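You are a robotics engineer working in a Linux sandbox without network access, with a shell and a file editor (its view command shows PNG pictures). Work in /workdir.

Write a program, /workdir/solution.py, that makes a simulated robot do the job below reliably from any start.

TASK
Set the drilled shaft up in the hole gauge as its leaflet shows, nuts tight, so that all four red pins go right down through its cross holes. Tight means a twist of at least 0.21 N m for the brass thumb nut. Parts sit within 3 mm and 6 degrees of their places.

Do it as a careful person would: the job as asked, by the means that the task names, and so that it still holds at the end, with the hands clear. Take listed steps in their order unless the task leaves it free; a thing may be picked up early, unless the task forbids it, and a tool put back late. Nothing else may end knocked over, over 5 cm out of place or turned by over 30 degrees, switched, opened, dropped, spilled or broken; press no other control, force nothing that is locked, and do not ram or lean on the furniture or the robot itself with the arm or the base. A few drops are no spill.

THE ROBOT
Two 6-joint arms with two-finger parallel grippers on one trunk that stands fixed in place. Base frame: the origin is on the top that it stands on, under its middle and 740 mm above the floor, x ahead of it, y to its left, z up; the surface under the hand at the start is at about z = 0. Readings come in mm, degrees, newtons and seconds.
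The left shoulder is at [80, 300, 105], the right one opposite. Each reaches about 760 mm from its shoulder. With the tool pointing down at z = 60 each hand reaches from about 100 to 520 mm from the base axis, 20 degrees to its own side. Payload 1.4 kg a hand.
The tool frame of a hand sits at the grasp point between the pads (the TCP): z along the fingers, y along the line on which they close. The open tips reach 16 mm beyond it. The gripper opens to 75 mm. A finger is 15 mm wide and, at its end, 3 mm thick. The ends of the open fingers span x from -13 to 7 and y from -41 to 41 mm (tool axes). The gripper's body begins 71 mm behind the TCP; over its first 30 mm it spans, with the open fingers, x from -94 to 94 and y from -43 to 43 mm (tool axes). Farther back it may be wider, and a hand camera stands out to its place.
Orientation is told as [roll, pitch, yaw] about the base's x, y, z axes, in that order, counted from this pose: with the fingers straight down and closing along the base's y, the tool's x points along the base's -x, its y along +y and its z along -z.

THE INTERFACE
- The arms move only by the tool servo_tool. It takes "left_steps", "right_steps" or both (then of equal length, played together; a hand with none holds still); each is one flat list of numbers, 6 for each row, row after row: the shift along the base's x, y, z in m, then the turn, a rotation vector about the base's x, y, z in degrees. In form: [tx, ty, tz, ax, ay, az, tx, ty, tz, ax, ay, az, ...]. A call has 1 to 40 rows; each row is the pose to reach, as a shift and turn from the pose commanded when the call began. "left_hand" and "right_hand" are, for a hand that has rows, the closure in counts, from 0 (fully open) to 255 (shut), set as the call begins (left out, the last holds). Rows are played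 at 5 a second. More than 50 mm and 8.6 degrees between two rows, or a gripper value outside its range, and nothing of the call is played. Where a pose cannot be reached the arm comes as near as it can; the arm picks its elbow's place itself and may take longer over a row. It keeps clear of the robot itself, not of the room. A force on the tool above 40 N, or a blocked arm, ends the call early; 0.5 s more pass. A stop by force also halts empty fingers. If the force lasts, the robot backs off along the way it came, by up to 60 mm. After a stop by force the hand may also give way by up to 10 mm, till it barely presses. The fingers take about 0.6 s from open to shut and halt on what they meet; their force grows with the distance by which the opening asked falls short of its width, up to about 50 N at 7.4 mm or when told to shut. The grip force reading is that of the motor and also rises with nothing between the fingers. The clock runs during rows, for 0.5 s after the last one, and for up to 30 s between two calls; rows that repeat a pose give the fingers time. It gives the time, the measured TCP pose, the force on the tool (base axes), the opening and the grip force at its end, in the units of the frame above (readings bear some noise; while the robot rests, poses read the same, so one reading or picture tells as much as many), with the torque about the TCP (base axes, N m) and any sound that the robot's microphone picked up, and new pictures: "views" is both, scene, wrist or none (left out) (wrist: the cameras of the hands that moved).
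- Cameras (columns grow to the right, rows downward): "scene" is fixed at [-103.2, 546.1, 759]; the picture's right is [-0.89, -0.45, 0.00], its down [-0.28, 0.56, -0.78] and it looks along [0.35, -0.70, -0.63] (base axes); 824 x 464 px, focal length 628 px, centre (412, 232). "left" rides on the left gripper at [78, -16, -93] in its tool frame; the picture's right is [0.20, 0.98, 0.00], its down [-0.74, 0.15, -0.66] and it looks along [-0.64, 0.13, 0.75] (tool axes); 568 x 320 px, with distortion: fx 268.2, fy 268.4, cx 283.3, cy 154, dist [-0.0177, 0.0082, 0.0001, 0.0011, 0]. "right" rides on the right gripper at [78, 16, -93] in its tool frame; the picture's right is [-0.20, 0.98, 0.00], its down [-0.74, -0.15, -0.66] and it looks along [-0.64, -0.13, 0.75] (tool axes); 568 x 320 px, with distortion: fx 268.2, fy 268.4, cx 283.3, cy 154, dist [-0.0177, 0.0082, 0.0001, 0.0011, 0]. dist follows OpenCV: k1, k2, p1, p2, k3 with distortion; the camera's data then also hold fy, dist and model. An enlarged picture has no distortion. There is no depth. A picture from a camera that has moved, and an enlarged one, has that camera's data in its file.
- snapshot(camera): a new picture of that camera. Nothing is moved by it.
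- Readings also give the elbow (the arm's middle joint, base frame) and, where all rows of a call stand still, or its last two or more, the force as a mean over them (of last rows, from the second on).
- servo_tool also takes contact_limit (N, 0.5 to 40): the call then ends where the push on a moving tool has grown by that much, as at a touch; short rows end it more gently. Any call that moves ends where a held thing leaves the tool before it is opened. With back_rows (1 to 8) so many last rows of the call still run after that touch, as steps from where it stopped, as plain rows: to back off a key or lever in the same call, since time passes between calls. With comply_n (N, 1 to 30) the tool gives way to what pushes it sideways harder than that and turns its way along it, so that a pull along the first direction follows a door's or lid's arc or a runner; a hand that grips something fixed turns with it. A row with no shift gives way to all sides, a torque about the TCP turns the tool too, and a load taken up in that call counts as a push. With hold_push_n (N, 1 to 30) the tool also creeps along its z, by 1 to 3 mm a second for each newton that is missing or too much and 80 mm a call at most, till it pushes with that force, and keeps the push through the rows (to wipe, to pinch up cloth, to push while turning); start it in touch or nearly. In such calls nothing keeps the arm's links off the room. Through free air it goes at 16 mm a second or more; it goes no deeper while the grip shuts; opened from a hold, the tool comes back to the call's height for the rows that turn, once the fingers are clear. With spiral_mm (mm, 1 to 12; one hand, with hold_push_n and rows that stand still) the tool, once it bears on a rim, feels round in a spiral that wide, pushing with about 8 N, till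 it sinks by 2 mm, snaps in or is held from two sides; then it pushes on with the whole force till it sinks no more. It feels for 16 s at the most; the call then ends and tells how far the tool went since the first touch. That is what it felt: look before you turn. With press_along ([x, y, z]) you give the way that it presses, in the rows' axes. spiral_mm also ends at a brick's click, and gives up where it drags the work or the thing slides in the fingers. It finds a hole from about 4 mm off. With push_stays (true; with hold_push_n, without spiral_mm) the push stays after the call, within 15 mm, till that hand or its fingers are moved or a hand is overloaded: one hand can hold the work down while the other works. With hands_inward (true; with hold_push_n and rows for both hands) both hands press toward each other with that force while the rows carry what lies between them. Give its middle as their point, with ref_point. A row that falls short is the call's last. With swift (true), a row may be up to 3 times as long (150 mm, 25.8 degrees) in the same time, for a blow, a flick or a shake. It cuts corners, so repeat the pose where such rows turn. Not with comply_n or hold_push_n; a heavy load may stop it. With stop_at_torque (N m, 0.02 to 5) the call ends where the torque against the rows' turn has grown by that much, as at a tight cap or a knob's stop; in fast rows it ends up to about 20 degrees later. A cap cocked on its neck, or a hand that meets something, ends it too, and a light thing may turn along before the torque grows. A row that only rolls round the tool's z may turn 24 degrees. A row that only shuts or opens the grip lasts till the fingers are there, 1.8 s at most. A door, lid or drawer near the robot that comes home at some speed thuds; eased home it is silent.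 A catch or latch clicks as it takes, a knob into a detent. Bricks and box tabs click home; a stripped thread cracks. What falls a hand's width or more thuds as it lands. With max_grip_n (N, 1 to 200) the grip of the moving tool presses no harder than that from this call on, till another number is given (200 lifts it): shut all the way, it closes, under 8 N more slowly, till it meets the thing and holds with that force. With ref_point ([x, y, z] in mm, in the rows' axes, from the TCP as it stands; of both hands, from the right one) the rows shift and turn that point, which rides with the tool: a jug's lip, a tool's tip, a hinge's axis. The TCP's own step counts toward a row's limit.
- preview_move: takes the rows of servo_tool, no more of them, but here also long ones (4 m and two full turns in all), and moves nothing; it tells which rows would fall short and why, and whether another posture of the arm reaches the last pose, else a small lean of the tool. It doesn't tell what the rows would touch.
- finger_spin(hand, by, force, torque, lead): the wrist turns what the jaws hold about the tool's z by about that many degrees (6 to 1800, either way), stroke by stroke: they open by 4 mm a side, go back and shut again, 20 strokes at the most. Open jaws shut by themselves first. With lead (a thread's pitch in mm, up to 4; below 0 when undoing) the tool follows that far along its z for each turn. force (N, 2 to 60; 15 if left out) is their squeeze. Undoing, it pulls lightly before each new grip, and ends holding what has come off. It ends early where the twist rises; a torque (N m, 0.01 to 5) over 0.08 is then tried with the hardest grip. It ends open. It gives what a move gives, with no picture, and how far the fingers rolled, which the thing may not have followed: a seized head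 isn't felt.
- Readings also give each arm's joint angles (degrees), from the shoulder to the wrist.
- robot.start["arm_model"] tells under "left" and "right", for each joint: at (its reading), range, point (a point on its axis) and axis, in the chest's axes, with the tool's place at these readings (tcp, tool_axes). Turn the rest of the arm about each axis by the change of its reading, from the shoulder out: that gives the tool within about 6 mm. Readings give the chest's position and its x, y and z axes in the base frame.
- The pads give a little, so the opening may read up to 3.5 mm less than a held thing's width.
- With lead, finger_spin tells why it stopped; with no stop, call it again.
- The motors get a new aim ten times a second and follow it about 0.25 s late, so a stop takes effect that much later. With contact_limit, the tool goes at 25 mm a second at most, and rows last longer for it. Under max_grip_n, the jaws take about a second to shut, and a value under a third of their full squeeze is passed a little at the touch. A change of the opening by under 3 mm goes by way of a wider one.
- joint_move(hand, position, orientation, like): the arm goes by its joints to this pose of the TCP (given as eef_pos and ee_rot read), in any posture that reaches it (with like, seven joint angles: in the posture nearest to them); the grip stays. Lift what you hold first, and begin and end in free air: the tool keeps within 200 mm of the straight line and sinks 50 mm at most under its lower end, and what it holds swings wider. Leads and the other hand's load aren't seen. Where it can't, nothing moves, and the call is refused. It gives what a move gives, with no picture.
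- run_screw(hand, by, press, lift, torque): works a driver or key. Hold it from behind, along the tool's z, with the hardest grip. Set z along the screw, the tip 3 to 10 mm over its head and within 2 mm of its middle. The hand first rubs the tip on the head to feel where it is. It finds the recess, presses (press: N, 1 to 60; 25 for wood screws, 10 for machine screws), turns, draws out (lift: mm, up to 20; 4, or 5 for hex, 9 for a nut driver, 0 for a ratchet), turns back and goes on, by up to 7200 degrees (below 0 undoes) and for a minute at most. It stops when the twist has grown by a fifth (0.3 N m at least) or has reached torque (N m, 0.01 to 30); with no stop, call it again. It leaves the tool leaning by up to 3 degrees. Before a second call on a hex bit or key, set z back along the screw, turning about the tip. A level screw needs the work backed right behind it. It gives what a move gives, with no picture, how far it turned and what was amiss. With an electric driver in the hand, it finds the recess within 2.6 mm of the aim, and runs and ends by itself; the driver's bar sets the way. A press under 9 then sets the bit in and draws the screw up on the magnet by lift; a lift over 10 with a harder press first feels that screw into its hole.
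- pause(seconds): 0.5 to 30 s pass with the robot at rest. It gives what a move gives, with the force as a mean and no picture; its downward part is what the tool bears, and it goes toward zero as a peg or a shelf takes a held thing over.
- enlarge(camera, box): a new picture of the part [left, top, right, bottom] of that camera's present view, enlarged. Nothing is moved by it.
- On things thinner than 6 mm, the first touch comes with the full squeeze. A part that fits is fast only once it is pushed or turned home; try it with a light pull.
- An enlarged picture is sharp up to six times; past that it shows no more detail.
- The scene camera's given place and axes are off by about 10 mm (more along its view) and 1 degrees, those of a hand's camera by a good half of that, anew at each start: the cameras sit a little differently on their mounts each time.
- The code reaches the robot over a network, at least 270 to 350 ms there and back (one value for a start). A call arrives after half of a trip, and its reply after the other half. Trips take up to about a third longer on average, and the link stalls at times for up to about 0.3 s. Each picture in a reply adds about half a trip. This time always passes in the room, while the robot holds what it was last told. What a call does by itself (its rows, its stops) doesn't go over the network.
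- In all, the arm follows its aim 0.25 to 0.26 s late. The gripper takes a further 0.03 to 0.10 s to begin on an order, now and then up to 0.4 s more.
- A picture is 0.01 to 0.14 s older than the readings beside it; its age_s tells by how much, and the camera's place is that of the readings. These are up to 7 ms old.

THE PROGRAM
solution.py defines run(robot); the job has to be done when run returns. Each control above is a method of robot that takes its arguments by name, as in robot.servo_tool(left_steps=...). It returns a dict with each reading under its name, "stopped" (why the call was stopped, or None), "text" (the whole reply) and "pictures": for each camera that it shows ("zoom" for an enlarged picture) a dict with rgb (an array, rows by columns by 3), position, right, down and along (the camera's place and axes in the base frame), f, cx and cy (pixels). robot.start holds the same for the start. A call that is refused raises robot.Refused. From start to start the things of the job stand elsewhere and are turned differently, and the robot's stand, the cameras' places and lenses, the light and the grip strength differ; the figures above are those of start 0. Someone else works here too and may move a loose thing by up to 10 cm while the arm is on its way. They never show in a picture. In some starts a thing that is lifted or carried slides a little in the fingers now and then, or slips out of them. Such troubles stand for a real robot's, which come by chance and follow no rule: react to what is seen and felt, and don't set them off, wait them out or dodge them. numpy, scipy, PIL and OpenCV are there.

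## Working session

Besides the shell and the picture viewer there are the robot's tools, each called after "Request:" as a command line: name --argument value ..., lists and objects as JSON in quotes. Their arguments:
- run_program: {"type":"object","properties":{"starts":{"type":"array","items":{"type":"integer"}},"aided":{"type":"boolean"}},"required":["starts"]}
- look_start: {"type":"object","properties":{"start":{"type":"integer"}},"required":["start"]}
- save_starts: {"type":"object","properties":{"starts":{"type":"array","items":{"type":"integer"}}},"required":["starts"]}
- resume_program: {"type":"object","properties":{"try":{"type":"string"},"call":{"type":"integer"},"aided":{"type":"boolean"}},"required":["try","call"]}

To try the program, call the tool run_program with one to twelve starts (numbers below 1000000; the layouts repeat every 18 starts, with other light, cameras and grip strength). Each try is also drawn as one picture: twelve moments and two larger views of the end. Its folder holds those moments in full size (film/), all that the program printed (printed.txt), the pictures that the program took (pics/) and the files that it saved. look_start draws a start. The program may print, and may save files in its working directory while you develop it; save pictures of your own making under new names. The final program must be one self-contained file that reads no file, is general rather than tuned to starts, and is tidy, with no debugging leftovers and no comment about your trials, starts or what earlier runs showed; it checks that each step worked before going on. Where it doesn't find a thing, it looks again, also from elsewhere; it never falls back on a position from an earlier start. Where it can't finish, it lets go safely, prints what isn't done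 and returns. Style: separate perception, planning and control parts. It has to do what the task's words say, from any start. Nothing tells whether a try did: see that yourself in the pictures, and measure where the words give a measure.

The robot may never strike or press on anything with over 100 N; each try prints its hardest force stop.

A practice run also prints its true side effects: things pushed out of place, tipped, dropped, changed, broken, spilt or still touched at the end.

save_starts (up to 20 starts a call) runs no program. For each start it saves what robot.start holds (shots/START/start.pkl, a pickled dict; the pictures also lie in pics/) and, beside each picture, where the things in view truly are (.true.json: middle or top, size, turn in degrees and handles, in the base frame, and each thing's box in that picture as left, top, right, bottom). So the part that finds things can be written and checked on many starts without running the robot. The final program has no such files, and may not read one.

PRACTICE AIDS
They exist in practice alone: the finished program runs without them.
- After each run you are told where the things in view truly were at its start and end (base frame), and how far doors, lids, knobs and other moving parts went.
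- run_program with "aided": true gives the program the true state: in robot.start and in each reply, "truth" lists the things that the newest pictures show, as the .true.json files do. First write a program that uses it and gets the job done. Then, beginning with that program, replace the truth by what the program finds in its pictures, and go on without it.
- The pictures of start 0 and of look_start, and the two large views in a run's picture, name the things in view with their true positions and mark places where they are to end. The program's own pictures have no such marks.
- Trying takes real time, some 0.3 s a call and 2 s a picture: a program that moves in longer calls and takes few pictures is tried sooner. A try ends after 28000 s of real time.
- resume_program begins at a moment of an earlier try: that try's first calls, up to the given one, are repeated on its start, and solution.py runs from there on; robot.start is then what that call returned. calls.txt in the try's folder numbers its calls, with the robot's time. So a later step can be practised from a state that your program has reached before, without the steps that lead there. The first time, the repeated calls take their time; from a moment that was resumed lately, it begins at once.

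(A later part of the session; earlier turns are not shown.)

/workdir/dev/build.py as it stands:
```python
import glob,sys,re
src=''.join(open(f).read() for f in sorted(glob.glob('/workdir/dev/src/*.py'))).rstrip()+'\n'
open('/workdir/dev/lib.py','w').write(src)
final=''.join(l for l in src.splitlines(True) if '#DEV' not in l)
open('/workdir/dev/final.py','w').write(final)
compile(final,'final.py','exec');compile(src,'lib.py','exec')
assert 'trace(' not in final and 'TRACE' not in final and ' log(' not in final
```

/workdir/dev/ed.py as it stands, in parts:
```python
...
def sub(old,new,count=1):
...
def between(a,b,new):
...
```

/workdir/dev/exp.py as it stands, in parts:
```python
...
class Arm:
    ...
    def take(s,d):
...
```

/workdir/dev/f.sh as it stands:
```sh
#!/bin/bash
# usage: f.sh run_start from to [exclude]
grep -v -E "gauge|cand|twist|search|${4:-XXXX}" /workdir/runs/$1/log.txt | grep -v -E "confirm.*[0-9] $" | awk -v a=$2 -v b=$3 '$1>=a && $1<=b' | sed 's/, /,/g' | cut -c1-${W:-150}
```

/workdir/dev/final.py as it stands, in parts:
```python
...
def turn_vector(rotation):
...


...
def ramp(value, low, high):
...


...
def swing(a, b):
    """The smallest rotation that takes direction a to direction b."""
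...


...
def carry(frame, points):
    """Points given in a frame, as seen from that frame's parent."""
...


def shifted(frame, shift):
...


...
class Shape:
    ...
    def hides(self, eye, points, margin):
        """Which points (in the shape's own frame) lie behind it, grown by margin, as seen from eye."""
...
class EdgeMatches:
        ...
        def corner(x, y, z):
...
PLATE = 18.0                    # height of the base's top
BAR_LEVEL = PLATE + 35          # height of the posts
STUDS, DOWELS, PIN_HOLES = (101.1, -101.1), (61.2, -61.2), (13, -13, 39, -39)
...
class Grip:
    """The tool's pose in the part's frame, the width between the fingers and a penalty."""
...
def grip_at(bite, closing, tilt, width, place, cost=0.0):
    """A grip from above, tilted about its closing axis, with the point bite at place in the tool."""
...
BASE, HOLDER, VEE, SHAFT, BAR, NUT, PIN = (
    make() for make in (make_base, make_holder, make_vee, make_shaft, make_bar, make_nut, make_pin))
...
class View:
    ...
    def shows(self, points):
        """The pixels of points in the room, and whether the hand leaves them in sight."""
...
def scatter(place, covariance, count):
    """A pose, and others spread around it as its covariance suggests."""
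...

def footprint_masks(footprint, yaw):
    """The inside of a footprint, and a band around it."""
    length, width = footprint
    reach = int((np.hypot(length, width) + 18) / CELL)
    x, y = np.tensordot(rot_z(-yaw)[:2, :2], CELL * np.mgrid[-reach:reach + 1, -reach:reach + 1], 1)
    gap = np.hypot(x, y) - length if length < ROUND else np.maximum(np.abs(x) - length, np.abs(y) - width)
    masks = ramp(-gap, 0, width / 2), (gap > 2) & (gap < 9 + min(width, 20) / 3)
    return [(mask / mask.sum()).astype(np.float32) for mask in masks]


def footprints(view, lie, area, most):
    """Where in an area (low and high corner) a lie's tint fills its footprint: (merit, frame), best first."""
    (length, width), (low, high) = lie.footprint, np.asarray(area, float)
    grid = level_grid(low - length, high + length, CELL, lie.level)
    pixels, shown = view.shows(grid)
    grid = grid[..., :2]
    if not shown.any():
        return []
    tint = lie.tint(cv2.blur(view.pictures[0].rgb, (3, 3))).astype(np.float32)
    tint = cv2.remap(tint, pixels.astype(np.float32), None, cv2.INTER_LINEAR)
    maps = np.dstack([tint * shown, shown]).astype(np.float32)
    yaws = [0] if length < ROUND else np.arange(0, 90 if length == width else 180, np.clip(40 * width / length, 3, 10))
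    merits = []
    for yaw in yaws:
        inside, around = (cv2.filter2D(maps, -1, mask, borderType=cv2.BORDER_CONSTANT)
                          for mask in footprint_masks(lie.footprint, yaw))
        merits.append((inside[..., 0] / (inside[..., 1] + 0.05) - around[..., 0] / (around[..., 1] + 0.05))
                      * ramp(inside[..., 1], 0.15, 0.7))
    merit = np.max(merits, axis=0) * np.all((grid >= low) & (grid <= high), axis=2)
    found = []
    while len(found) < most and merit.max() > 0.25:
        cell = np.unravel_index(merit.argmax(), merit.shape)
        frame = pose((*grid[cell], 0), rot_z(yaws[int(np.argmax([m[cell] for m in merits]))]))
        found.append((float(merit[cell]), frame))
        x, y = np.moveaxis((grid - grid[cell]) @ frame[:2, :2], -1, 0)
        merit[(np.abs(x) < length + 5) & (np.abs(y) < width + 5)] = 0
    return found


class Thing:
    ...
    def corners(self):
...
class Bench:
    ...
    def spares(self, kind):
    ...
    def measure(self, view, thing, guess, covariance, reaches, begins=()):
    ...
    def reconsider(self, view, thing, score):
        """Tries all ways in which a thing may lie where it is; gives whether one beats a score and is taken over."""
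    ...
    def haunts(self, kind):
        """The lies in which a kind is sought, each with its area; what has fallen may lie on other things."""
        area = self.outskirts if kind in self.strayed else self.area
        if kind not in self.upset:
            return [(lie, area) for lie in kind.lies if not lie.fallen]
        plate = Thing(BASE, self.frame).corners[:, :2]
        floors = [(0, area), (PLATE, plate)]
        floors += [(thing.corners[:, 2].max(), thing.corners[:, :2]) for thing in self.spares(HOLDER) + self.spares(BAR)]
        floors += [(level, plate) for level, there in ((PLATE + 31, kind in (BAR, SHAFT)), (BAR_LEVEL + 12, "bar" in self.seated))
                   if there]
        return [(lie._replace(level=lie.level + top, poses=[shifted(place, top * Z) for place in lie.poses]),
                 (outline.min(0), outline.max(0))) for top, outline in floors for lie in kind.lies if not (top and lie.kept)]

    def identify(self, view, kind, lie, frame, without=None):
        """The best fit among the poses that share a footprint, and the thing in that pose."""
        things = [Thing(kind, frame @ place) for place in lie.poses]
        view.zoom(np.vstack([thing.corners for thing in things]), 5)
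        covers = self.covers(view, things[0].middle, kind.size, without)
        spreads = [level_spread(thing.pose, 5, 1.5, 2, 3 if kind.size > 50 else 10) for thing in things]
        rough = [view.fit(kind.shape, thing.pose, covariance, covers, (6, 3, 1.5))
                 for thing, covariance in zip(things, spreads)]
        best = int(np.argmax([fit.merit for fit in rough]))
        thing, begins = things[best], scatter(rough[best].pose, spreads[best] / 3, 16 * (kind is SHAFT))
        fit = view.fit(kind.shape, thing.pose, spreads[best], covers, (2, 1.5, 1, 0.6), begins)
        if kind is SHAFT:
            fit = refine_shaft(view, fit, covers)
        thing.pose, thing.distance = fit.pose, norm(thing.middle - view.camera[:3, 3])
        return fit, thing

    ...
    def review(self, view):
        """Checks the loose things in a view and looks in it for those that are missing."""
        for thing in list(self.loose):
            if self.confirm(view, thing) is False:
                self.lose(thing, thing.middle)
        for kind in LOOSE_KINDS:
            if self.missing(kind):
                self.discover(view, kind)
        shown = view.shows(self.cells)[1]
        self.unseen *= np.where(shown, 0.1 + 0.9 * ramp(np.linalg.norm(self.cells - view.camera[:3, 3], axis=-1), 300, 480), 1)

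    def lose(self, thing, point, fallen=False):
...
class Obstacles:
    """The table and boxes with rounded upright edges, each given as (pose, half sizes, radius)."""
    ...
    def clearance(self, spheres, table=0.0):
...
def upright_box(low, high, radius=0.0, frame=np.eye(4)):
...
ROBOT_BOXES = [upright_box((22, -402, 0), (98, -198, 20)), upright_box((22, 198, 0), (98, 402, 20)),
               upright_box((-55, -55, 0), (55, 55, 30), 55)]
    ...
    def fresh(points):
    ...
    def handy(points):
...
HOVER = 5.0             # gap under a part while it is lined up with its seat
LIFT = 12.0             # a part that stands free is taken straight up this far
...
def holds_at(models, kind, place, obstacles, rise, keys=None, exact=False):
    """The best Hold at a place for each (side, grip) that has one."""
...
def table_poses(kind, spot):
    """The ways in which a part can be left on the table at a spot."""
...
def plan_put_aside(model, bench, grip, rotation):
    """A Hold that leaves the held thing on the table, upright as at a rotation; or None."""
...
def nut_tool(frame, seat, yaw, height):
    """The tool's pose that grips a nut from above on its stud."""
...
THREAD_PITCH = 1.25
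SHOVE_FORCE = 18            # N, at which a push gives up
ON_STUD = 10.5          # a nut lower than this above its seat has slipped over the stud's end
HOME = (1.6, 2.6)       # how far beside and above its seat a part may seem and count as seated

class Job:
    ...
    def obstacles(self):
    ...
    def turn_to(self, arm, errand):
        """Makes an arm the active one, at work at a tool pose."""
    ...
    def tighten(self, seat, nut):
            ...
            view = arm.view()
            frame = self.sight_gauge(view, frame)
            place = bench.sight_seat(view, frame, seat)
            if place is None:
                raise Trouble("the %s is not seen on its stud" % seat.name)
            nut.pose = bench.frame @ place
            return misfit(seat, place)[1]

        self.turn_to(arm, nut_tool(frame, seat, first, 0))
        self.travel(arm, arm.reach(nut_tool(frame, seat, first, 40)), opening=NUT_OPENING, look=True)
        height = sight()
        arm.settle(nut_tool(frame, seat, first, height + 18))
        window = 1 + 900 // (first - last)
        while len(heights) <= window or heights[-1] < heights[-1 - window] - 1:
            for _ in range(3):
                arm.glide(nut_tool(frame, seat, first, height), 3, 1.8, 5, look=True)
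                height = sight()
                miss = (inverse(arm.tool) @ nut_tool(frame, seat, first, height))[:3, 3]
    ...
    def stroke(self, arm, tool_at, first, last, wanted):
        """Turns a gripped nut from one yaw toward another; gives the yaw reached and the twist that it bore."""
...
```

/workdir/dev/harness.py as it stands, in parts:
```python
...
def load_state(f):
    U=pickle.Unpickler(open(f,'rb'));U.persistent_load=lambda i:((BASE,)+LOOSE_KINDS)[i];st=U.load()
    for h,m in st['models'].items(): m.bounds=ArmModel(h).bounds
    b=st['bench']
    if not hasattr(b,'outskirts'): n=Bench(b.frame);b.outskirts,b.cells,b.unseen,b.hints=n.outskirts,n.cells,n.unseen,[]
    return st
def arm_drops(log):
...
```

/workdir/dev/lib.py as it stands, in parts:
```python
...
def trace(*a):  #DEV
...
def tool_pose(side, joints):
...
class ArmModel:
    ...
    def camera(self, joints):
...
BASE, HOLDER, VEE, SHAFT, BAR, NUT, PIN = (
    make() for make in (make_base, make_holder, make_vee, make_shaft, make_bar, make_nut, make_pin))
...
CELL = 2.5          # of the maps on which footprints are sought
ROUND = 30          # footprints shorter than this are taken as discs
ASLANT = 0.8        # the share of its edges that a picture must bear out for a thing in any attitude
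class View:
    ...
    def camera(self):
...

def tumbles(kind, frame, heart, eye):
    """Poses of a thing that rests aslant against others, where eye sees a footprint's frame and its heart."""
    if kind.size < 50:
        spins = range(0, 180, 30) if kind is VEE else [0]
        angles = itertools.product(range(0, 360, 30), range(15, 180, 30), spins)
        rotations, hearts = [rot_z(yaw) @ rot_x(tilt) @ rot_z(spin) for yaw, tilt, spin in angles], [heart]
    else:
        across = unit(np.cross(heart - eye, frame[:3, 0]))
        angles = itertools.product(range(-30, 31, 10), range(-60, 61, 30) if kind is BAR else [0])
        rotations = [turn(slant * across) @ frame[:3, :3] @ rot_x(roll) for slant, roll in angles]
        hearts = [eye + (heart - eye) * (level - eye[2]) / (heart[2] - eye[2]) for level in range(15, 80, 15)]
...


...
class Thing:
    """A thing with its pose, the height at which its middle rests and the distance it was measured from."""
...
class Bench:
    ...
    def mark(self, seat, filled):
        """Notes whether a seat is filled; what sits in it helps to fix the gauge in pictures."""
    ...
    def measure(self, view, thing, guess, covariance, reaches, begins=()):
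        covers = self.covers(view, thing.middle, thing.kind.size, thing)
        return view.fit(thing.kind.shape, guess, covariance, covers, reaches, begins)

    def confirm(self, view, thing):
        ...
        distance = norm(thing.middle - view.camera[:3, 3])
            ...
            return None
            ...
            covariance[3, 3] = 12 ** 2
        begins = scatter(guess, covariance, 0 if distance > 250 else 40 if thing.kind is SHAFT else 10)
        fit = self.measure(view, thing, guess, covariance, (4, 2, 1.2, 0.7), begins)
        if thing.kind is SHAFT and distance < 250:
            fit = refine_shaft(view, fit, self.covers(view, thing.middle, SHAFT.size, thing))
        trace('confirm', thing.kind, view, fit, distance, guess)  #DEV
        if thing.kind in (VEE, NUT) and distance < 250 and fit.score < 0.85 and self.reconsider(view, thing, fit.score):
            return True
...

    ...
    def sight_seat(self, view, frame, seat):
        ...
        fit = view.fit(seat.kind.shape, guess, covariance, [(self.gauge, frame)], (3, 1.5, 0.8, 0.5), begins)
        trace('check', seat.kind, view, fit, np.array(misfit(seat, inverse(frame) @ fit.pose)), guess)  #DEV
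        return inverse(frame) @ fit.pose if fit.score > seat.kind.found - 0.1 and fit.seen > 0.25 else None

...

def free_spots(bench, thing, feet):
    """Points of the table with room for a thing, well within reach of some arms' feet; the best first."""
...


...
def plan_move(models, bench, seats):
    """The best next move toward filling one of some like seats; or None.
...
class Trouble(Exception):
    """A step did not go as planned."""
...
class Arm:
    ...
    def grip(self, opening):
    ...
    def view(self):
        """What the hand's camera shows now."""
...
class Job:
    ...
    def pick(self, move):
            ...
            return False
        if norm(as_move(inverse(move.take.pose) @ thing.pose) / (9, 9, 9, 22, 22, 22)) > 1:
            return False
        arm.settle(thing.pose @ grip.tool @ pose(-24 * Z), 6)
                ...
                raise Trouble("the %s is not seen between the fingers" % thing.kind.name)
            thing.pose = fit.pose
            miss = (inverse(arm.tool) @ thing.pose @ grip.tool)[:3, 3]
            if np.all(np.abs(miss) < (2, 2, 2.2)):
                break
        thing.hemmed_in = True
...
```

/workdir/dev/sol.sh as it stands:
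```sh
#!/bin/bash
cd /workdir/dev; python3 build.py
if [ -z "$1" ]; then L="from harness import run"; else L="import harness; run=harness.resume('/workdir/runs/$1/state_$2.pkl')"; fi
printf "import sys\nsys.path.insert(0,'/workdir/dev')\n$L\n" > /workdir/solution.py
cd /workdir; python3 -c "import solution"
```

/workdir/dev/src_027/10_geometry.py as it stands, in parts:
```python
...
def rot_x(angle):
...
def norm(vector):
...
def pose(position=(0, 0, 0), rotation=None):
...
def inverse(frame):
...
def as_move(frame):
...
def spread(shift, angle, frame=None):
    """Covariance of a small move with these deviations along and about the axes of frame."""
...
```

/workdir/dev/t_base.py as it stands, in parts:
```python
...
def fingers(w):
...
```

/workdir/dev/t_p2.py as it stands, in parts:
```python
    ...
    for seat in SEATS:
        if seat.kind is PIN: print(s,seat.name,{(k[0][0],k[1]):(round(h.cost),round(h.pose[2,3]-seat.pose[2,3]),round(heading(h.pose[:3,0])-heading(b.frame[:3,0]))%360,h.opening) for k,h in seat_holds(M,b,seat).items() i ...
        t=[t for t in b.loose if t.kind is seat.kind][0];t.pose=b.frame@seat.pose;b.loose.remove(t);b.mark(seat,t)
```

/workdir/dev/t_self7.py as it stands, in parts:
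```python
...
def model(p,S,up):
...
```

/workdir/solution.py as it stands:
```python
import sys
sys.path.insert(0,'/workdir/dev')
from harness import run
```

```bash
cd /workdir/dev; cat ed.py; cat > /workdir/dev/tmp_ed.py <<'E'
from ed import *
sub('''def tumbles(kind''','''def refine_pin(view, fit, covers):
    """Turns a pin's fit end for end if the shank shows at the other end, as the head looks alike from both."""
    covariance = spread(1, 3, pose(10 * Z))
    other = view.fit(PIN.shape, fit.pose @ pose(20 * Z, rot_x(180)), covariance, covers, (2, 1, 0.6))
    return other if other.score > fit.score - 0.03 and other.merit > 1.2 * fit.merit else fit


def tumbles(kind''')
sub('''        return view.fit(thing.kind.shape, guess, covariance, covers, reaches, begins)
''','''        fit = view.fit(thing.kind.shape, guess, covariance, covers, reaches, begins)
        near = norm(thing.middle - view.camera[:3, 3]) < NEAR
        return refine_pin(view, fit, covers) if near and thing.kind is PIN and abs(guess[2, 2]) < 0.7 else fit
''')
sub('''ROUND = 30 ''','''NEAR = 250          # from within this distance a picture shows a thing's details
ROUND = 30 ''')
sub("0 if distance > 250 else","0 if distance > NEAR else")
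sub("SHAFT and distance < 250:","SHAFT and distance < NEAR:")
sub("(VEE, NUT) and distance < 250 and","(VEE, NUT) and distance < NEAR and")
sub('''        trace('check', seat.kind''','''        if seat.kind is PIN:
            fit = refine_pin(view, fit, [(self.gauge, frame)])
        trace('check', seat.kind''')
sub('''        if norm(as_move(inverse(move.take.pose) @ thing.pose) / (9, 9, 9, 22, 22, 22)) > 1:
''','''        if outdated(move):
''')
sub('''            thing.pose = fit.pose
            miss =''','''            thing.pose = fit.pose
            if outdated(move, 2):
                raise Trouble("the %s lies otherwise than it seemed" % thing.kind.name)
            miss =''')
sub('''def free_spots(''','''def outdated(move, leeway=1):
    """Whether a thing has turned out to lie too far from where a move was planned for."""
    return norm(as_move(inverse(move.take.pose) @ move.thing.pose) / (9, 9, 9, 22, 22, 22)) > leeway


def free_spots(''')
E
python3 tmp_ed.py; python3 - <<'E'
import re
s=open('/workdir/dev/harness.py').read()
s=s.replace("    b=st['bench']\n","    b=st['bench']\n    for t in b.loose+list(b.seated.values()): t.__dict__.setdefault('hemmed_in',False)\n")
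open('/workdir/dev/harness.py','w').write(s)
E
python3 build.py; cat src/10_geometry.py
```

```text
import glob
def sub(old,new,count=1):
    hits=[f for f in glob.glob('/workdir/dev/src/*.py') if old in open(f).read()]
    assert len(hits)==1,(hits,old)
    s=open(hits[0]).read();assert count==0 or s.count(old)==count,(s.count(old),old)
    open(hits[0],'w').write(s.replace(old,new))
def between(a,b,new):
    hits=[f for f in glob.glob('/workdir/dev/src/*.py') if a in open(f).read()]
    assert len(hits)==1,(hits,a)
    s=open(hits[0]).read();assert s.count(a)==1,a;i=s.index(a);j=s.index(b,i+len(a)) if b else len(s)
    open(hits[0],'w').write(s[:i]+new+s[j:])

# ======================================================================================
# Geometry and kinematics
# ======================================================================================

X, Y, Z = np.eye(3)
DOWN = np.diag([-1.0, 1.0, -1.0])       # tool axes with the fingers straight down
JOINT_LOW = np.array([-148.0, -88.0, 22.0, -88.0, 2.0, -118.0])     # the elbow is kept from going straight
JOINT_HIGH = np.array([173.0, 118.0, 175.0, 88.0, 178.0, 118.0])
SIDE = {"right": 1, "left": -1}


def rot_x(angle):
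    c, s = np.cos(np.radians(angle)), np.sin(np.radians(angle))
    return np.array([[1, 0, 0], [0, c, -s], [0, s, c]])


def rot_y(angle):
    c, s = np.cos(np.radians(angle)), np.sin(np.radians(angle))
    return np.array([[c, 0, s], [0, 1, 0], [-s, 0, c]])


def rot_z(angle):
    c, s = np.cos(np.radians(angle)), np.sin(np.radians(angle))
    return np.array([[c, -s, 0], [s, c, 0], [0, 0, 1]])


def turn(vector):
    """The rotation matrix of a rotation vector."""
    return cv2.Rodrigues(np.radians(np.asarray(vector, float)))[0]


def turn_vector(rotation):
    return Rotation.from_matrix(rotation).as_rotvec(degrees=True)


def unit(vector):
    vector = np.asarray(vector, float)
    return vector / np.maximum(np.linalg.norm(vector, axis=-1, keepdims=True), 1e-12)


def norm(vector):
    return float(np.linalg.norm(vector))


def ramp(value, low, high):
    return np.clip((value - low) / (high - low), 0, 1)


def angle_between(a, b):
    return float(np.degrees(np.arccos(np.clip(unit(a) @ unit(b), -1, 1))))


def swing(a, b):
    """The smallest rotation that takes direction a to direction b."""
    axis = np.cross(a, b)
    if norm(axis) < 1e-9:
        axis = np.cross(a, X if abs(unit(a)[0]) < 0.9 else Y)
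    return turn(unit(axis) * angle_between(a, b))


def heading(vector):
    return float(np.degrees(np.arctan2(vector[1], vector[0])))


def pose(position=(0, 0, 0), rotation=None):
    result = np.eye(4)
    result[:3, 3] = position
    if rotation is not None:
        result[:3, :3] = rotation
    return result


def inverse(frame):
    return pose(-frame[:3, :3].T @ frame[:3, 3], frame[:3, :3].T)


def carry(frame, points):
    """Points given in a frame, as seen from that frame's parent."""
    return np.asarray(points, float) @ frame[:3, :3].T + frame[:3, 3]


def shifted(frame, shift):
    return pose(shift) @ frame


def small_move(move):
    """The pose of six numbers: a shift, then a rotation vector."""
    return pose(move[:3], turn(move[3:]))


def as_move(frame):
    return np.r_[frame[:3, 3], turn_vector(frame[:3, :3])]


def blend(a, b, share):
    change = turn_vector(b[:3, :3] @ a[:3, :3].T)
    return pose(a[:3, 3] + share * (b[:3, 3] - a[:3, 3]), turn(share * change) @ a[:3, :3])


def spread(shift, angle, frame=None):
    """Covariance of a small move with these deviations along and about the axes of frame."""
    result = np.diag(np.r_[np.broadcast_to(shift, 3), np.broadcast_to(angle, 3)] ** 2.0)
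    return result if frame is None else carry_spread(frame, result)


def carry_spread(frame, covariance):
    """A covariance of small moves of frame, told in the axes of that frame's parent."""
    rotation, (x, y, z) = frame[:3, :3], np.radians(frame[:3, 3])
    adjoint = np.zeros((6, 6))
    adjoint[:3, :3] = adjoint[3:, 3:] = rotation
    adjoint[:3, 3:] = np.array([[0, -z, y], [z, 0, -x], [-y, x, 0]]) @ rotation
    return adjoint @ covariance @ adjoint.T


def line_distances(points, a, b):
    shares = np.clip((points - a) @ (b - a) / norm(b - a) ** 2, 0, 1)
    return np.linalg.norm(points - a - np.multiply.outer(shares, b - a), axis=-1)


def arm_frames(side, joints):
    """Poses of the shoulder, the elbow, the wrist's two joints and the tool."""
    sign = SIDE[side]
    rotation = rot_z(sign * joints[0])
    position = np.array([60.0, -300.0 * sign, 105.0]) + 20 * rotation[:, 0]
    frames = []
    for step, link in ((rot_y(joints[1]), (0, 0, 264)), (rot_y(joints[2] - 90), (245, 0, 60)),
                       (rot_y(joints[3] - 90), (0, 0, -74)),
                       (rot_x(sign * (90 - joints[4])) @ rot_z(-sign * joints[5]), (-44, 0, -166.3))):
        rotation = rotation @ step
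        frames.append(pose(position, rotation))
        position = position + rotation @ link
    return frames + [pose(position, rotation @ DOWN)]


def tool_pose(side, joints):
    return arm_frames(side, joints)[-1]


def solve_joints(side, tool):
    """The six joint angles for a tool pose, elbow up; None where the arm is too short."""
    sign = SIDE[side]
    wrist = carry(tool, (-44, 0, -166.3)) - (60, -300 * sign, 105)
    base = heading(wrist)
    m = rot_z(-base) @ tool[:3, :3] @ DOWN
    pitch, lean, roll = np.degrees([np.arctan2(m[0, 2], m[2, 2]), -np.arcsin(np.clip(m[1, 2], -1, 1)),
                                    np.arctan2(m[1, 0], m[1, 1])])
    ahead, _, up = rot_z(-base) @ wrist - 20 * X + rot_y(pitch) @ (74 * Z)
    upper, fore = 264.0, np.hypot(245, 60)
    cosine = (ahead ** 2 + up ** 2 - upper ** 2 - fore ** 2) / (2 * upper * fore)
    if abs(cosine) > 1:
        return None
    bend = np.arccos(cosine)
    shoulder = np.degrees(np.arctan2(ahead, up) - np.arctan2(fore * np.sin(bend), upper + fore * cosine))
    elbow = np.degrees(bend + np.arctan2(60, 245))
    return np.array([sign * base, shoulder, elbow, pitch - shoulder - elbow + 180, 90 - sign * lean, -sign * roll])


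def joint_tops(joints):
    """The upper ends of the joints' ranges; the wrist gives less on an outstretched arm."""
    return np.r_[JOINT_HIGH[:3], min(JOINT_HIGH[3], joints[2] + 48), JOINT_HIGH[4:]]


def joint_margin(joints):
    return float(min((joints - JOINT_LOW).min(), (joint_tops(joints) - joints).min()))
```

```bash
cd /workdir/dev; cat > t_b.py <<'E'
from harness import *
st=load_state('/workdir/runs/032_start78/state_519.pkl');b=st['bench'];seat=STEPS[-1][3]
b.mark(seat,False);b.loose.append(Thing(PIN,b.frame@seat.pose@pose(20*Z,rot_x(180))))
t=time.time();m=plan_move(st['models'],b,[s for s in STEPS[-1] if s.name not in b.seated])
print(time.time()-t,m and (m.side,m.cost,m.thing.pose[:3,3],m.seat and m.seat.name,m.put.pose.round(1),(m.take.pose@m.grip.tool).round(2),m.grip.width))
E
python3 t_b.py; grep -n "does not go into\|cannot be lined" ../runs/030_*/log.txt; for r in 030_start52 030_start60; do t=$(grep -m1 "does not go into\|cannot be lined" ../runs/$r/log.txt | awk '{print $1}'); W=160 ./f.sh $r $((t-50)) $t "load" | tail -14; done
```

```text
8.139172077178955 ('left', np.float64(221.12046311195238), array([269.15, -19.17,  85.  ]), None, array([[ -0. ,   1. ,   0. , 150. ],
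       [ -0. ,  -0. ,   1. ,  26.8],
       [  1. ,   0. ,   0. ,   7. ],
       [  0. ,   0. ,   0. ,   1. ]]), array([[ -0.25,   0.87,   0.43, 264.73],
       [  0.43,   0.5 ,  -0.75, -11.45],
       [ -0.87,  -0.  ,  -0.5 ,  76.25],
       [  0.  ,   0.  ,   0.  ,   1.  ]]), 14)
../runs/030_start52/log.txt:186: 515 TROUBLE the vee block 1 does not go into its seat
../runs/030_start60/log.txt:138: 400 TROUBLE the vee block 2 cannot be lined up
 470   sight vee block 1 [[0.4,0.2,5.8],[0.4,0.2,5.5]] cmd [0.7,-0.2,-1.7] F [-1.9,1.0,3.8] w 45.8
 480   sight vee block 1 [[0.3,0.3,4.8],[0.4,0.3,4.6]] cmd [0.3,0.1,-2.1] F [0.2,-0.4,2.5] w 45.8
 484   sight vee block 1 [[-0.9,-0.9,10.2],[-0.9,-0.9,10.3]] cmd [-0.6,-0.2,15.5] F [-1.5,1.6,-2.5] w 45.8
 487   sight vee block 1 [[-0.6,-0.1,9.7],[-0.5,-0.1,9.5]] cmd [0.0,0.3,13.3] F [-0.5,0.3,-1.3] w 45.8
 491   sight vee block 1 [[0.0,0.0,7.8],[-0.5,0.0,7.8]] cmd [0.5,-0.4,3.8] F [-1.4,-3.2,1.0] w 45.8
 501   sight vee block 1 [[0.3,0.3,3.9],[0.3,0.3,3.6]] cmd [0.1,0.4,1.6] F [-3.7,0.4,1.6] w 45.8
 511   sight vee block 1 [[0.3,0.3,2.7],[0.2,0.3,2.3]] cmd [0.0,-0.1,-2.5] F [-3.3,0.2,3.2] w 45.8
 515   sight vee block 1 [[-0.1,-0.1,5.5],[-0.2,-0.1,5.4]] cmd [-0.3,0.0,15.3] F [-0.3,-0.2,-1.8] w 45.8
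 515 TROUBLE the vee block 1 does not go into its seat
 354     at grip vee block s0.97 v1.00  [-0.1,-2.2,0.8] #72
 357     at grip vee block s0.97 v1.00  [1.2,-0.8,1.3] #73
 359 gripped 19.9 20
 374   sight vee block 2 [[1.5,-1.1,16.0],[1.6,-1.0,17.6]] cmd [0.1,2.3,20.6] F [1.0,0.9,-0.6] w 19.9
 378   sight vee block 2 [[2.9,-0.8,9.9],[3.0,-0.7,10.5]] cmd [2.1,-0.6,10.9] F [0.7,-1.7,-1.5] w 19.9
 381   sight vee block 2 [[-0.2,-1.8,9.3],[-0.2,-1.8,9.8]] cmd [-0.6,-0.6,13.1] F [-0.1,-2.8,-1.9] w 19.9
 385   sight vee block 2 [[0.7,-1.9,9.6],[0.6,-1.9,10.1]] cmd [0.3,0.3,13.7] F [0.2,0.7,-1.4] w 19.9
 389   sight vee block 2 [[0.7,-2.1,9.7],[0.7,-2.1,10.3]] cmd [0.3,0.2,13.7] F [0.2,-1.2,-2.2] w 19.9
 392   sight vee block 2 [[0.6,-1.9,9.6],[0.7,-1.9,10.1]] cmd [0.7,0.6,13.3] F [1.1,-3.1,-2.4] w 19.9
 396   sight vee block 2 [[0.9,-3.1,9.8],[1.1,-3.1,10.3]] cmd [-0.7,-0.7,13.6] F [-0.6,0.6,-1.9] w 19.9
 400   sight vee block 2 [[1.2,-3.2,10.0],[1.3,-3.2,10.5]] cmd [-0.4,-0.7,13.7] F [0.5,-0.7,-2.7] w 19.9
 400 TROUBLE the vee block 2 cannot be lined up
```

```bash
cd /workdir/dev; cat > t_c.py <<'E'
from harness import *
for r,a,b in (('030_start60',359,402),('030_start52',455,517)):
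    print(r)
    for c,side,n,f1,f2,aim,j,l in pickle.load(open('/workdir/runs/%s/plays.pkl'%r,'rb')):
        if a<=c<=b: print('%.0f'%c,side,n,f1,f2,j.round(),(aim-j).round(1),(tool_pose(side,aim)-tool_pose(side,j))[:3,3].round(1))
E
python3 t_c.py; grep MOVE ../runs/030_start60/log.txt | head -5;  grep MOVE ../runs/030_start52/log.txt | head -5
```

```text
030_start60
359 right 3 grip pick [-29. -10. 145.  -4.  91.  -2.] [-0.2  0.3  0.2 -0.4 -0.1  0.1] [-0.5 -1.  -1.7]
362 right 11 glide draw_away [-29. -12. 143.   3.  90.  -2.] [-0.  -0.5 -0.8 -1.1  0.2  0.2] [ 7.1 -4.6 10.8]
372 right 40 follow dropping [  79.    7.  114.   46.  132. -105.] [ 0.3  0.3 -0.6 -0.9  2.6 -0.6] [3.  4.  8.3]
374 right 6 follow dropping [  79.   13.  122.   31.  132. -105.] [ 0.3  0.4  0.3 -1.4  2.6 -0.2] [2.2 1.  3.6]
378 right 12 glide settle [  80.   15.  123.   30.  135. -104.] [ 0.3 -0.1  0.2 -1.2  0.8  0.1] [0.  2.2 2.4]
381 right 11 glide settle [  80.   16.  122.   30.  135. -104.] [ 0.1 -0.2  0.  -0.2  0.9  0.2] [ 0.7 -0.   3.6]
385 right 11 glide settle [  80.   15.  122.   30.  135. -104.] [-0.1 -0.1 -0.1 -0.1  1.   0. ] [1.8 0.  3.8]
389 right 11 glide settle [  80.   15.  123.   29.  135. -104.] [-0.  -0.1 -0.1 -0.1  1.   0.1] [1.8 0.  3.6]
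392 right 11 glide settle [  81.   15.  123.   28.  135. -104.] [-0.1 -0.3  0.3 -0.8  1.1  0. ] [ 2.1 -0.6  3.4]
396 right 11 glide settle [  81.   15.  124.   28.  135. -104.] [-0.1  0.  -0.2 -0.5  0.9  0.2] [2.  1.2 3.6]
400 right 11 glide settle [  80.   15.  124.   28.  135. -104.] [-0.1 -0.1  0.1 -0.9  1.  -0.2] [2.  1.1 3.5]
030_start52
456 right 11 glide settle [-39.  23. 117.  72.  57.  44.] [ 0.1 -0.1 -0.1  0.1  0.1  0. ] [0.1 0.3 0.4]
460 right 12 glide lower [-39.  23. 117.  71.  56.  44.] [ 0.   0.6  0.5 -1.   0.1  0. ] [-0.7  0.6 -4.8]
467 right 24 stir lower [-39.  23. 118.  70.  56.  44.] [-0.2 -0.2  0.9 -0.6 -0.4 -0.2] [-1.7  1.4 -1. ]
470 right 11 glide lower [-39.  24. 117.  71.  56.  43.] [ 0.1  1.2  0.8 -1.9  0.4  0.6] [-0.7  0.3 -9.5]
477 right 24 stir lower [-39.  23. 117.  70.  56.  44.] [-0.4 -0.2  1.  -0.6 -0.8 -0.4] [-1.5  1.5 -0.5]
480 right 11 glide lower [-39.  24. 117.  70.  56.  43.] [ 0.1  1.3  0.7 -1.7  0.3  0.6] [-0.5  0.5 -9. ]
484 right 11 glide insert [-39.  23. 117.  72.  56.  44.] [ 0.1 -0.2 -0.1  0.2 -0.1 -0.1] [0.3 0.4 1.5]
487 right 11 glide settle [-39.  23. 117.  72.  56.  44.] [-0.1 -0.1  0.2 -0.1 -0.1  0.2] [-0.2  0.2 -0. ]
491 right 12 glide lower [-39.  24. 117.  71.  56.  44.] [ 0.4  0.7  0.5 -1.6  0.7 -0.2] [-0.9  0.3 -7.6]
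498 right 24 stir lower [-39.  23. 118.  70.  56.  44.] [-0.1 -0.5  0.6  0.  -0.7 -0.6] [-1.2  2.   2. ]
501 right 11 glide lower [-39.  23. 118.  70.  56.  44.] [ 0.3  1.1  0.2 -0.8  0.3  0.3] [-0.3  1.  -5.9]
508 right 24 stir lower [-39.  23. 118.  69.  56.  43.] [ 0.1 -0.1  0.6 -0.2 -0.3 -0.1] [-1.5  2.4 -0.4]
511 right 11 glide lower [-39.  24. 118.  69.  56.  43.] [ 0.2  1.6  0.4 -1.3  0.3  0.3] [-0.8  1.  -8.7]
515 right 11 glide insert [-39.  23. 117.  71.  56.  44.] [ 0.2 -0.4 -0.3  0.9 -0.1 -0.1] [-0.3  1.2  3.9]
 228 MOVE call 79 real 174 vee block 2 right c12 from [ 379. -337.    2.] tilt 0>0 open 66>66 w46 short 0
 262 MOVE call 92 real 201 vee block 1 right c171 from [ 420. -378.   26.] tilt 15>15 open 40>40 w20 relay [ 338. -395.   23.]
 299 MOVE call 108 real 232 vee block 1 right c137 from [ 345. -393.   24.] tilt 0>0 open 40>40 w20 relay [ 363. -470.   23.]
 341 MOVE call 123 real 257 vee block 2 right c87 from [ 364. -471.   25.] tilt -45>45 open 40>32 w20 short 0
 428 MOVE call 158 real 332 vee block 1 right c100 from [ 324. -385.   25.] tilt -45>45 open 40>40 w20 relay [ 200. -488.    0.]
 262 MOVE call 77 real 219 vee block 2 right c15 from [ 120. -497.    2.] tilt 0>0 open 66>66 w46 short 0
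 287 MOVE call 83 real 237 vee block 2 right c17 from [ 158. -549.    2.] tilt 1>0 open 66>66 w46 short 0
 328 MOVE call 100 real 276 vee block 1 right c139 from [ 288. -314.   27.] tilt -13>45 open 66>66 w46 short 0
 543 MOVE call 180 real 469 vee block 1 right c174 from [ 146. -557.   10.] tilt 2>0 open 66>66 w46 relay [ 232. -606.   10.]
 586 MOVE call 195 real 501 vee block 1 right c108 from [ 232. -607.    9.] tilt -44>45 open 66>66 w46 relay [  75. -568.    0.]
```

```bash
cd /workdir/dev; python3 build.py; awk 'length>120{print FILENAME":"FNR": "$0}' final.py; python3 - <<'E'
import ast,re,collections
s=open('/workdir/dev/final.py').read();t=ast.parse(s)
names=collections.Counter(re.findall(r'[A-Za-z_]\w*',s))
for n in ast.walk(t):
    if isinstance(n,(ast.FunctionDef,ast.ClassDef)) and names[n.name]<2: print('unused',n.name)
    if isinstance(n,ast.Name) and isinstance(n.ctx,ast.Store) and names[n.id]<2: print('unused var',n.id,n.lineno)
    if isinstance(n,ast.Attribute) and isinstance(n.ctx,ast.Store) and names[n.attr]<2: print('unused attr',n.attr,n.lineno)
for f in ast.walk(t):
    if isinstance(f,ast.FunctionDef):
        st={n.id for n in ast.walk(f) if isinstance(n,ast.Name) and isinstance(n.ctx,ast.Store)}|{a.arg for a in f.args.args}
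        ld={n.id for n in ast.walk(f) if isinstance(n,ast.Name) and isinstance(n.ctx,ast.Load)}
        u=st-ld-{'_','self'}
        if u: print(f.name,u)
E
wc final.py
```

```text
final.py:588:         # Lines (end, end, distance) off which the robot keeps this hand: both arms' feet, the parked arm, trunk and mast.
final.py:785:     grips = [grip_at(0 * Z, Y, tilt, 10, (-2, 0, depth), cost) for tilt in (0, 15, -15) for depth, cost in ((6, 0), (11, 8))]
final.py:786:     grips = [Grip(pose(rotation=rot_x(roll)) @ grip.tool, 10, grip.cost) for grip in grips for roll in range(-90, 90, 10)]
final.py:842: STEPS = [[Seat("vee block %d" % (i + 1), VEE, pose((x, 0, PLATE)), 8.6, (13 * Y, -13 * Y)) for i, x in enumerate(DOWELS)],
final.py:915:         rough = [fit_shape(shape, guess, covariance, self.pictures, covers, reaches[:2], back @ begin) for begin in begins]
final.py:1074:         self.unseen = np.all((self.cells[..., :2] >= self.area[0]) & (self.cells[..., :2] <= self.area[1]), axis=-1) * 1.0
final.py:1129:         if thing.kind in (VEE, NUT) and distance < NEAR and fit.score < 0.85 and self.reconsider(view, thing, fit.score):
final.py:1143:         fit, other = max((self.identify(view, kind, lie, frame, thing) for lie in kind.lies), key=lambda pair: pair[0].score)
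final.py:1193:         return Obstacles(ROBOT_BOXES + [box for thing in things for box in thing.boxes] + self.rest * (kind is not SHAFT))
final.py:1211:         floors += [(thing.corners[:, 2].max(), thing.corners[:, :2]) for thing in self.spares(HOLDER) + self.spares(BAR)]
final.py:1212:         floors += [(level, plate) for level, there in ((PLATE + 31, kind in (BAR, SHAFT)), (BAR_LEVEL + 12, "bar" in self.seated))
final.py:1215:                  (outline.min(0), outline.max(0))) for top, outline in floors for lie in kind.lies if not (top and lie.kept)]
final.py:1239:             fits = [view.fit(kind.shape, fit.pose, level_spread(fit.pose, 6, 12, 15, 15), covers, reaches) for fit in fits]
final.py:1298:         self.unseen *= np.where(shown, 0.1 + 0.9 * ramp(np.linalg.norm(self.cells - view.camera[:3, 3], axis=-1), 300, 480), 1)
final.py:1370:     kit = [upright_box((-900, -130, 0), (-294, 130, 40), 0, frame), upright_box((-340, 75, 0), (-302, 115, 100), 0, frame),
final.py:1441:         return -np.inf if np.any(gaps < least) else (gaps - np.minimum((rooms + 0.25 * distances).min(0), ample)).min() + 2
final.py:1475:         return np.all(np.abs(seen[:, :2]) < seen[:, 2:] * (0.98, 0.53)) and not fingers.hides(model.mount[:3, 3], near, 2).any()
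final.py:1515:     worth = cv2.GaussianBlur(bench.unseen, (0, 0), 3.5, borderType=cv2.BORDER_CONSTANT) * fresh(bench.cells) * handy(bench.cells)
final.py:1597:         found = holds_at(models, seat.kind, frame @ seat.pose @ change, obstacles, seat.entry + HOVER - change[2, 3], keys, True)
final.py:1668:             stops += [holds_at(models, kind, place, obstacles, LIFT, keys) for place in table_poses(kind, np.array(spot))
final.py:1685:     clear = [start for start in starts if (np.linalg.norm((spheres[:, :3] - start)[:, :2], axis=1) - spheres[:, 3]).min() > 7]
final.py:1709:             if put and all(obstacles.clearance(np.c_[carry(tool, hand[:, :3]) + step, hand[:, 3]]) > 0 for step in path):
final.py:1770:         holds = [rate_hold(model, kind, place, grip, obstacles, LIFT) for place in places if has_room(obstacles, kind, place)]
final.py:1863:             rows = [np.r_[(tool[:3, 3] - self.command[:3, 3]) / 1000, turn_vector(tool[:3, :3] @ self.command[:3, :3].T)]
final.py:1886:         self.command, self.lead = tool_pose(self.side, joints) @ inverse(tool_pose(self.side, self.joints)) @ self.read, np.zeros(3)
final.py:1931:         postures = [self.reach(shifted(tool, rot_z(900 * share) @ X * radius * np.sin(np.pi * share))) for share in shares]
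final.py:2133:             fit = bench.measure(view, thing, thing.pose, covariance, (3, 1.5, 0.8, 0.5), scatter(thing.pose, covariance, 8))
final.py:2321:             yaw, twist = self.stroke(arm, lambda yaw: nut_tool(frame, seat, yaw, height - 1 + THREAD_PITCH * (yaw - first) / 360),
final.py:2392:             hold = plan_put_aside(arm.model, bench, Grip(inverse(arm.load), self.move.grip.width, 0), self.move.take.pose[:3, :3])
unused swing
unused run
  2464  15513 123370 final.py
```

```bash
cd /workdir/dev; cp -r src src_032; cat > tmp_ed.py <<'E'
from ed import *
between('def swing(a, b):','def heading','')
sub('''        # Lines (end, end, distance) off which the robot keeps this hand: both arms' feet, the parked arm, trunk and mast.
''','''        # Lines (end, end, distance) off which the robot keeps this hand: the arms' feet, the parked arm, trunk, mast.
''')
sub('''    grips = [grip_at(0 * Z, Y, tilt, 10, (-2, 0, depth), cost) for tilt in (0, 15, -15) for depth, cost in ((6, 0), (11, 8))]
    grips = [Grip(pose(rotation=rot_x(roll)) @ grip.tool, 10, grip.cost) for grip in grips for roll in range(-90, 90, 10)]
''','''    grips = [grip_at(0 * Z, Y, tilt, 10, (-2, 0, depth), cost)
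             for tilt in (0, 15, -15) for depth, cost in ((6, 0), (11, 8))]
    grips = [Grip(pose(rotation=rot_x(roll)) @ grip.tool, 10, grip.cost)
             for grip in grips for roll in range(-90, 90, 10)]
''')
sub('''8.6, (13 * Y, -13 * Y)) for i, x in enumerate(DOWELS)],''','''8.6, (13 * Y, -13 * Y))
          for i, x in enumerate(DOWELS)],''')
sub('''reaches[:2], back @ begin) for begin in begins]''','''reaches[:2], back @ begin)
                 for begin in begins]''')
sub('''        self.unseen = np.all((self.cells[..., :2] >= self.area[0]) & (self.cells[..., :2] <= self.area[1]), axis=-1) * 1.0
''','''        self.unseen = within(self.cells, self.area) * 1.0
''')
sub('''def footprint_masks(''','''def within(points, area):
    """Which points lie over an area, given by its low and its high corner."""
    return np.all((points[..., :2] >= area[0]) & (points[..., :2] <= area[1]), axis=-1)


def footprint_masks(''')
sub("np.max(merits, axis=0) * np.all((grid >= low) & (grid <= high), axis=2)","np.max(merits, axis=0) * within(grid, area)")
sub('''        if thing.kind in (VEE, NUT) and distance < NEAR and fit.score < 0.85 and self.reconsider(view, thing, fit.score):
''','''        doubtful = thing.kind in (VEE, NUT) and distance < NEAR and fit.score < 0.85
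        if doubtful and self.reconsider(view, thing, fit.score):
''')
sub('''        fit, other = max((self.identify(view, kind, lie, frame, thing) for lie in kind.lies), key=lambda pair: pair[0].score)
''','''        fit, other = max((self.identify(view, kind, lie, frame, thing) for lie in kind.lies),
                         key=lambda pair: pair[0].score)
''')
sub('''        return Obstacles(ROBOT_BOXES + [box for thing in things for box in thing.boxes] + self.rest * (kind is not SHAFT))
''','''        rest = [] if kind is SHAFT else self.rest
        return Obstacles(ROBOT_BOXES + [box for thing in things for box in thing.boxes] + rest)
''')
between('''        floors = [(0, area), (PLATE, plate)]''','''    def identify(self''','''        floors = [(0, area), (PLATE, plate)]
        floors += [(thing.corners[:, 2].max(), thing.corners[:, :2])
                   for thing in self.spares(HOLDER) + self.spares(BAR)]
        if kind in (BAR, SHAFT):
            floors.append((PLATE + 31, plate))
        if "bar" in self.seated:
            floors.append((BAR_LEVEL + 12, plate))
        return [(lie._replace(level=lie.level + top, poses=[shifted(place, top * Z) for place in lie.poses]),
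                 (outline.min(0), outline.max(0)))
                for top, outline in floors for lie in kind.lies if not (top and lie.kept)]

''')
sub('''covers, reaches) for fit in fits]''','''covers, reaches)
                    for fit in fits]''')
sub('''        shown = view.shows(self.cells)[1]
        self.unseen *= np.where(shown, 0.1 + 0.9 * ramp(np.linalg.norm(self.cells - view.camera[:3, 3], axis=-1), 300, 480), 1)
''','''        distances = np.linalg.norm(self.cells - view.camera[:3, 3], axis=-1)
        self.unseen *= np.where(view.shows(self.cells)[1], 0.1 + 0.9 * ramp(distances, 300, 480), 1)
''')
sub('''(-294, 130, 40), 0, frame), upright_box(''','''(-294, 130, 40), 0, frame),
           upright_box(''')
sub('''        return -np.inf if np.any(gaps < least) else (gaps - np.minimum((rooms + 0.25 * distances).min(0), ample)).min() + 2
''','''        wanted = np.minimum((rooms + 0.25 * distances).min(0), ample)
        return -np.inf if np.any(gaps < least) else (gaps - wanted).min() + 2
''')
sub('''        return np.all(np.abs(seen[:, :2]) < seen[:, 2:] * (0.98, 0.53)) and not fingers.hides(model.mount[:3, 3], near, 2).any()
''','''        in_frame = np.all(np.abs(seen[:, :2]) < seen[:, 2:] * (0.98, 0.53))
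        return in_frame and not fingers.hides(model.mount[:3, 3], near, 2).any()
''')
sub('''    worth = cv2.GaussianBlur(bench.unseen, (0, 0), 3.5, borderType=cv2.BORDER_CONSTANT) * fresh(bench.cells) * handy(bench.cells)
''','''    unseen = cv2.GaussianBlur(bench.unseen, (0, 0), 3.5, borderType=cv2.BORDER_CONSTANT)
    worth = unseen * fresh(bench.cells) * handy(bench.cells)
''')
sub('''        found = holds_at(models, seat.kind, frame @ seat.pose @ change, obstacles, seat.entry + HOVER - change[2, 3], keys, True)
''','''        rise = seat.entry + HOVER - change[2, 3]
        found = holds_at(models, seat.kind, frame @ seat.pose @ change, obstacles, rise, keys, True)
''')
sub('''            stops += [holds_at(models, kind, place, obstacles, LIFT, keys) for place in table_poses(kind, np.array(spot))
                      if has_room''','''            stops += [holds_at(models, kind, place, obstacles, LIFT, keys)
                      for place in table_poses(kind, np.array(spot)) if has_room''')
sub('''    clear = [start for start in starts if (np''','''    clear = [start for start in starts
             if (np''')
sub('''            if put and all(obstacles.clearance(np.c_[carry(tool, hand[:, :3]) + step, hand[:, 3]]) > 0 for step in path):
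''','''            sweep = (np.c_[carry(tool, hand[:, :3]) + step, hand[:, 3]] for step in path)
            if put and all(obstacles.clearance(spheres) > 0 for spheres in sweep):
''')
sub('''obstacles, LIFT) for place in places if has_room''','''obstacles, LIFT)
                 for place in places if has_room''')
sub('''            rows = [np.r_[(tool[:3, 3] - self.command[:3, 3]) / 1000, turn_vector(tool[:3, :3] @ self.command[:3, :3].T)]
                    for tool in tools]
''','''            rows = [np.r_[(tool - self.command)[:3, 3] / 1000, turn_vector(tool[:3, :3] @ self.command[:3, :3].T)]
                    for tool in tools]
''')
sub('''        self.command, self.lead = tool_pose(self.side, joints) @ inverse(tool_pose(self.side, self.joints)) @ self.read, np.zeros(3)
''','''        self.command = tool_pose(self.side, joints) @ inverse(tool_pose(self.side, self.joints)) @ self.read
        self.lead = np.zeros(3)
''')
sub('''np.sin(np.pi * share))) for share in shares]''','''np.sin(np.pi * share)))
                    for share in shares]''')
sub('''            fit = bench.measure(view, thing, thing.pose, covariance, (3, 1.5, 0.8, 0.5), scatter(thing.pose, covariance, 8))
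''','''            begins = scatter(thing.pose, covariance, 8)
            fit = bench.measure(view, thing, thing.pose, covariance, (3, 1.5, 0.8, 0.5), begins)
''')
sub('''            yaw, twist = self.stroke(arm, lambda yaw: nut_tool(frame, seat, yaw, height - 1 + THREAD_PITCH * (yaw - first) / 360),
                                     first, last, wanted)
''','''            yaw, twist = self.stroke(arm, on_thread, first, last, wanted)
''')
sub('''        self.turn_to(arm, nut_tool(frame, seat, first, 0))
''','''        def on_thread(yaw):
            return nut_tool(frame, seat, yaw, height - 1 + THREAD_PITCH * (yaw - first) / 360)

        self.turn_to(arm, nut_tool(frame, seat, first, 0))
''')
sub('''            hold = plan_put_aside(arm.model, bench, Grip(inverse(arm.load), self.move.grip.width, 0), self.move.take.pose[:3, :3])
''','''            grip = Grip(inverse(arm.load), self.move.grip.width, 0)
            hold = plan_put_aside(arm.model, bench, grip, self.move.take.pose[:3, :3])
''')
sub('''ON_STUD = 10.5          # a nut''','''ON_STUD = 10.5              # a nut''')
sub('''HOME = (1.6, 2.6)       # how''','''HOME = (1.6, 2.6)           # how''')
E
python3 tmp_ed.py; ./sol.sh; awk 'length>120{print FILENAME":"FNR": "$0}' final.py; python3 t_b.py | head -1 | cut -c1-100
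```

```text
8.3012216091156 ('left', np.float64(221.12046311195238), array([269.15, -19.17,  85.  ]), None, arra
```

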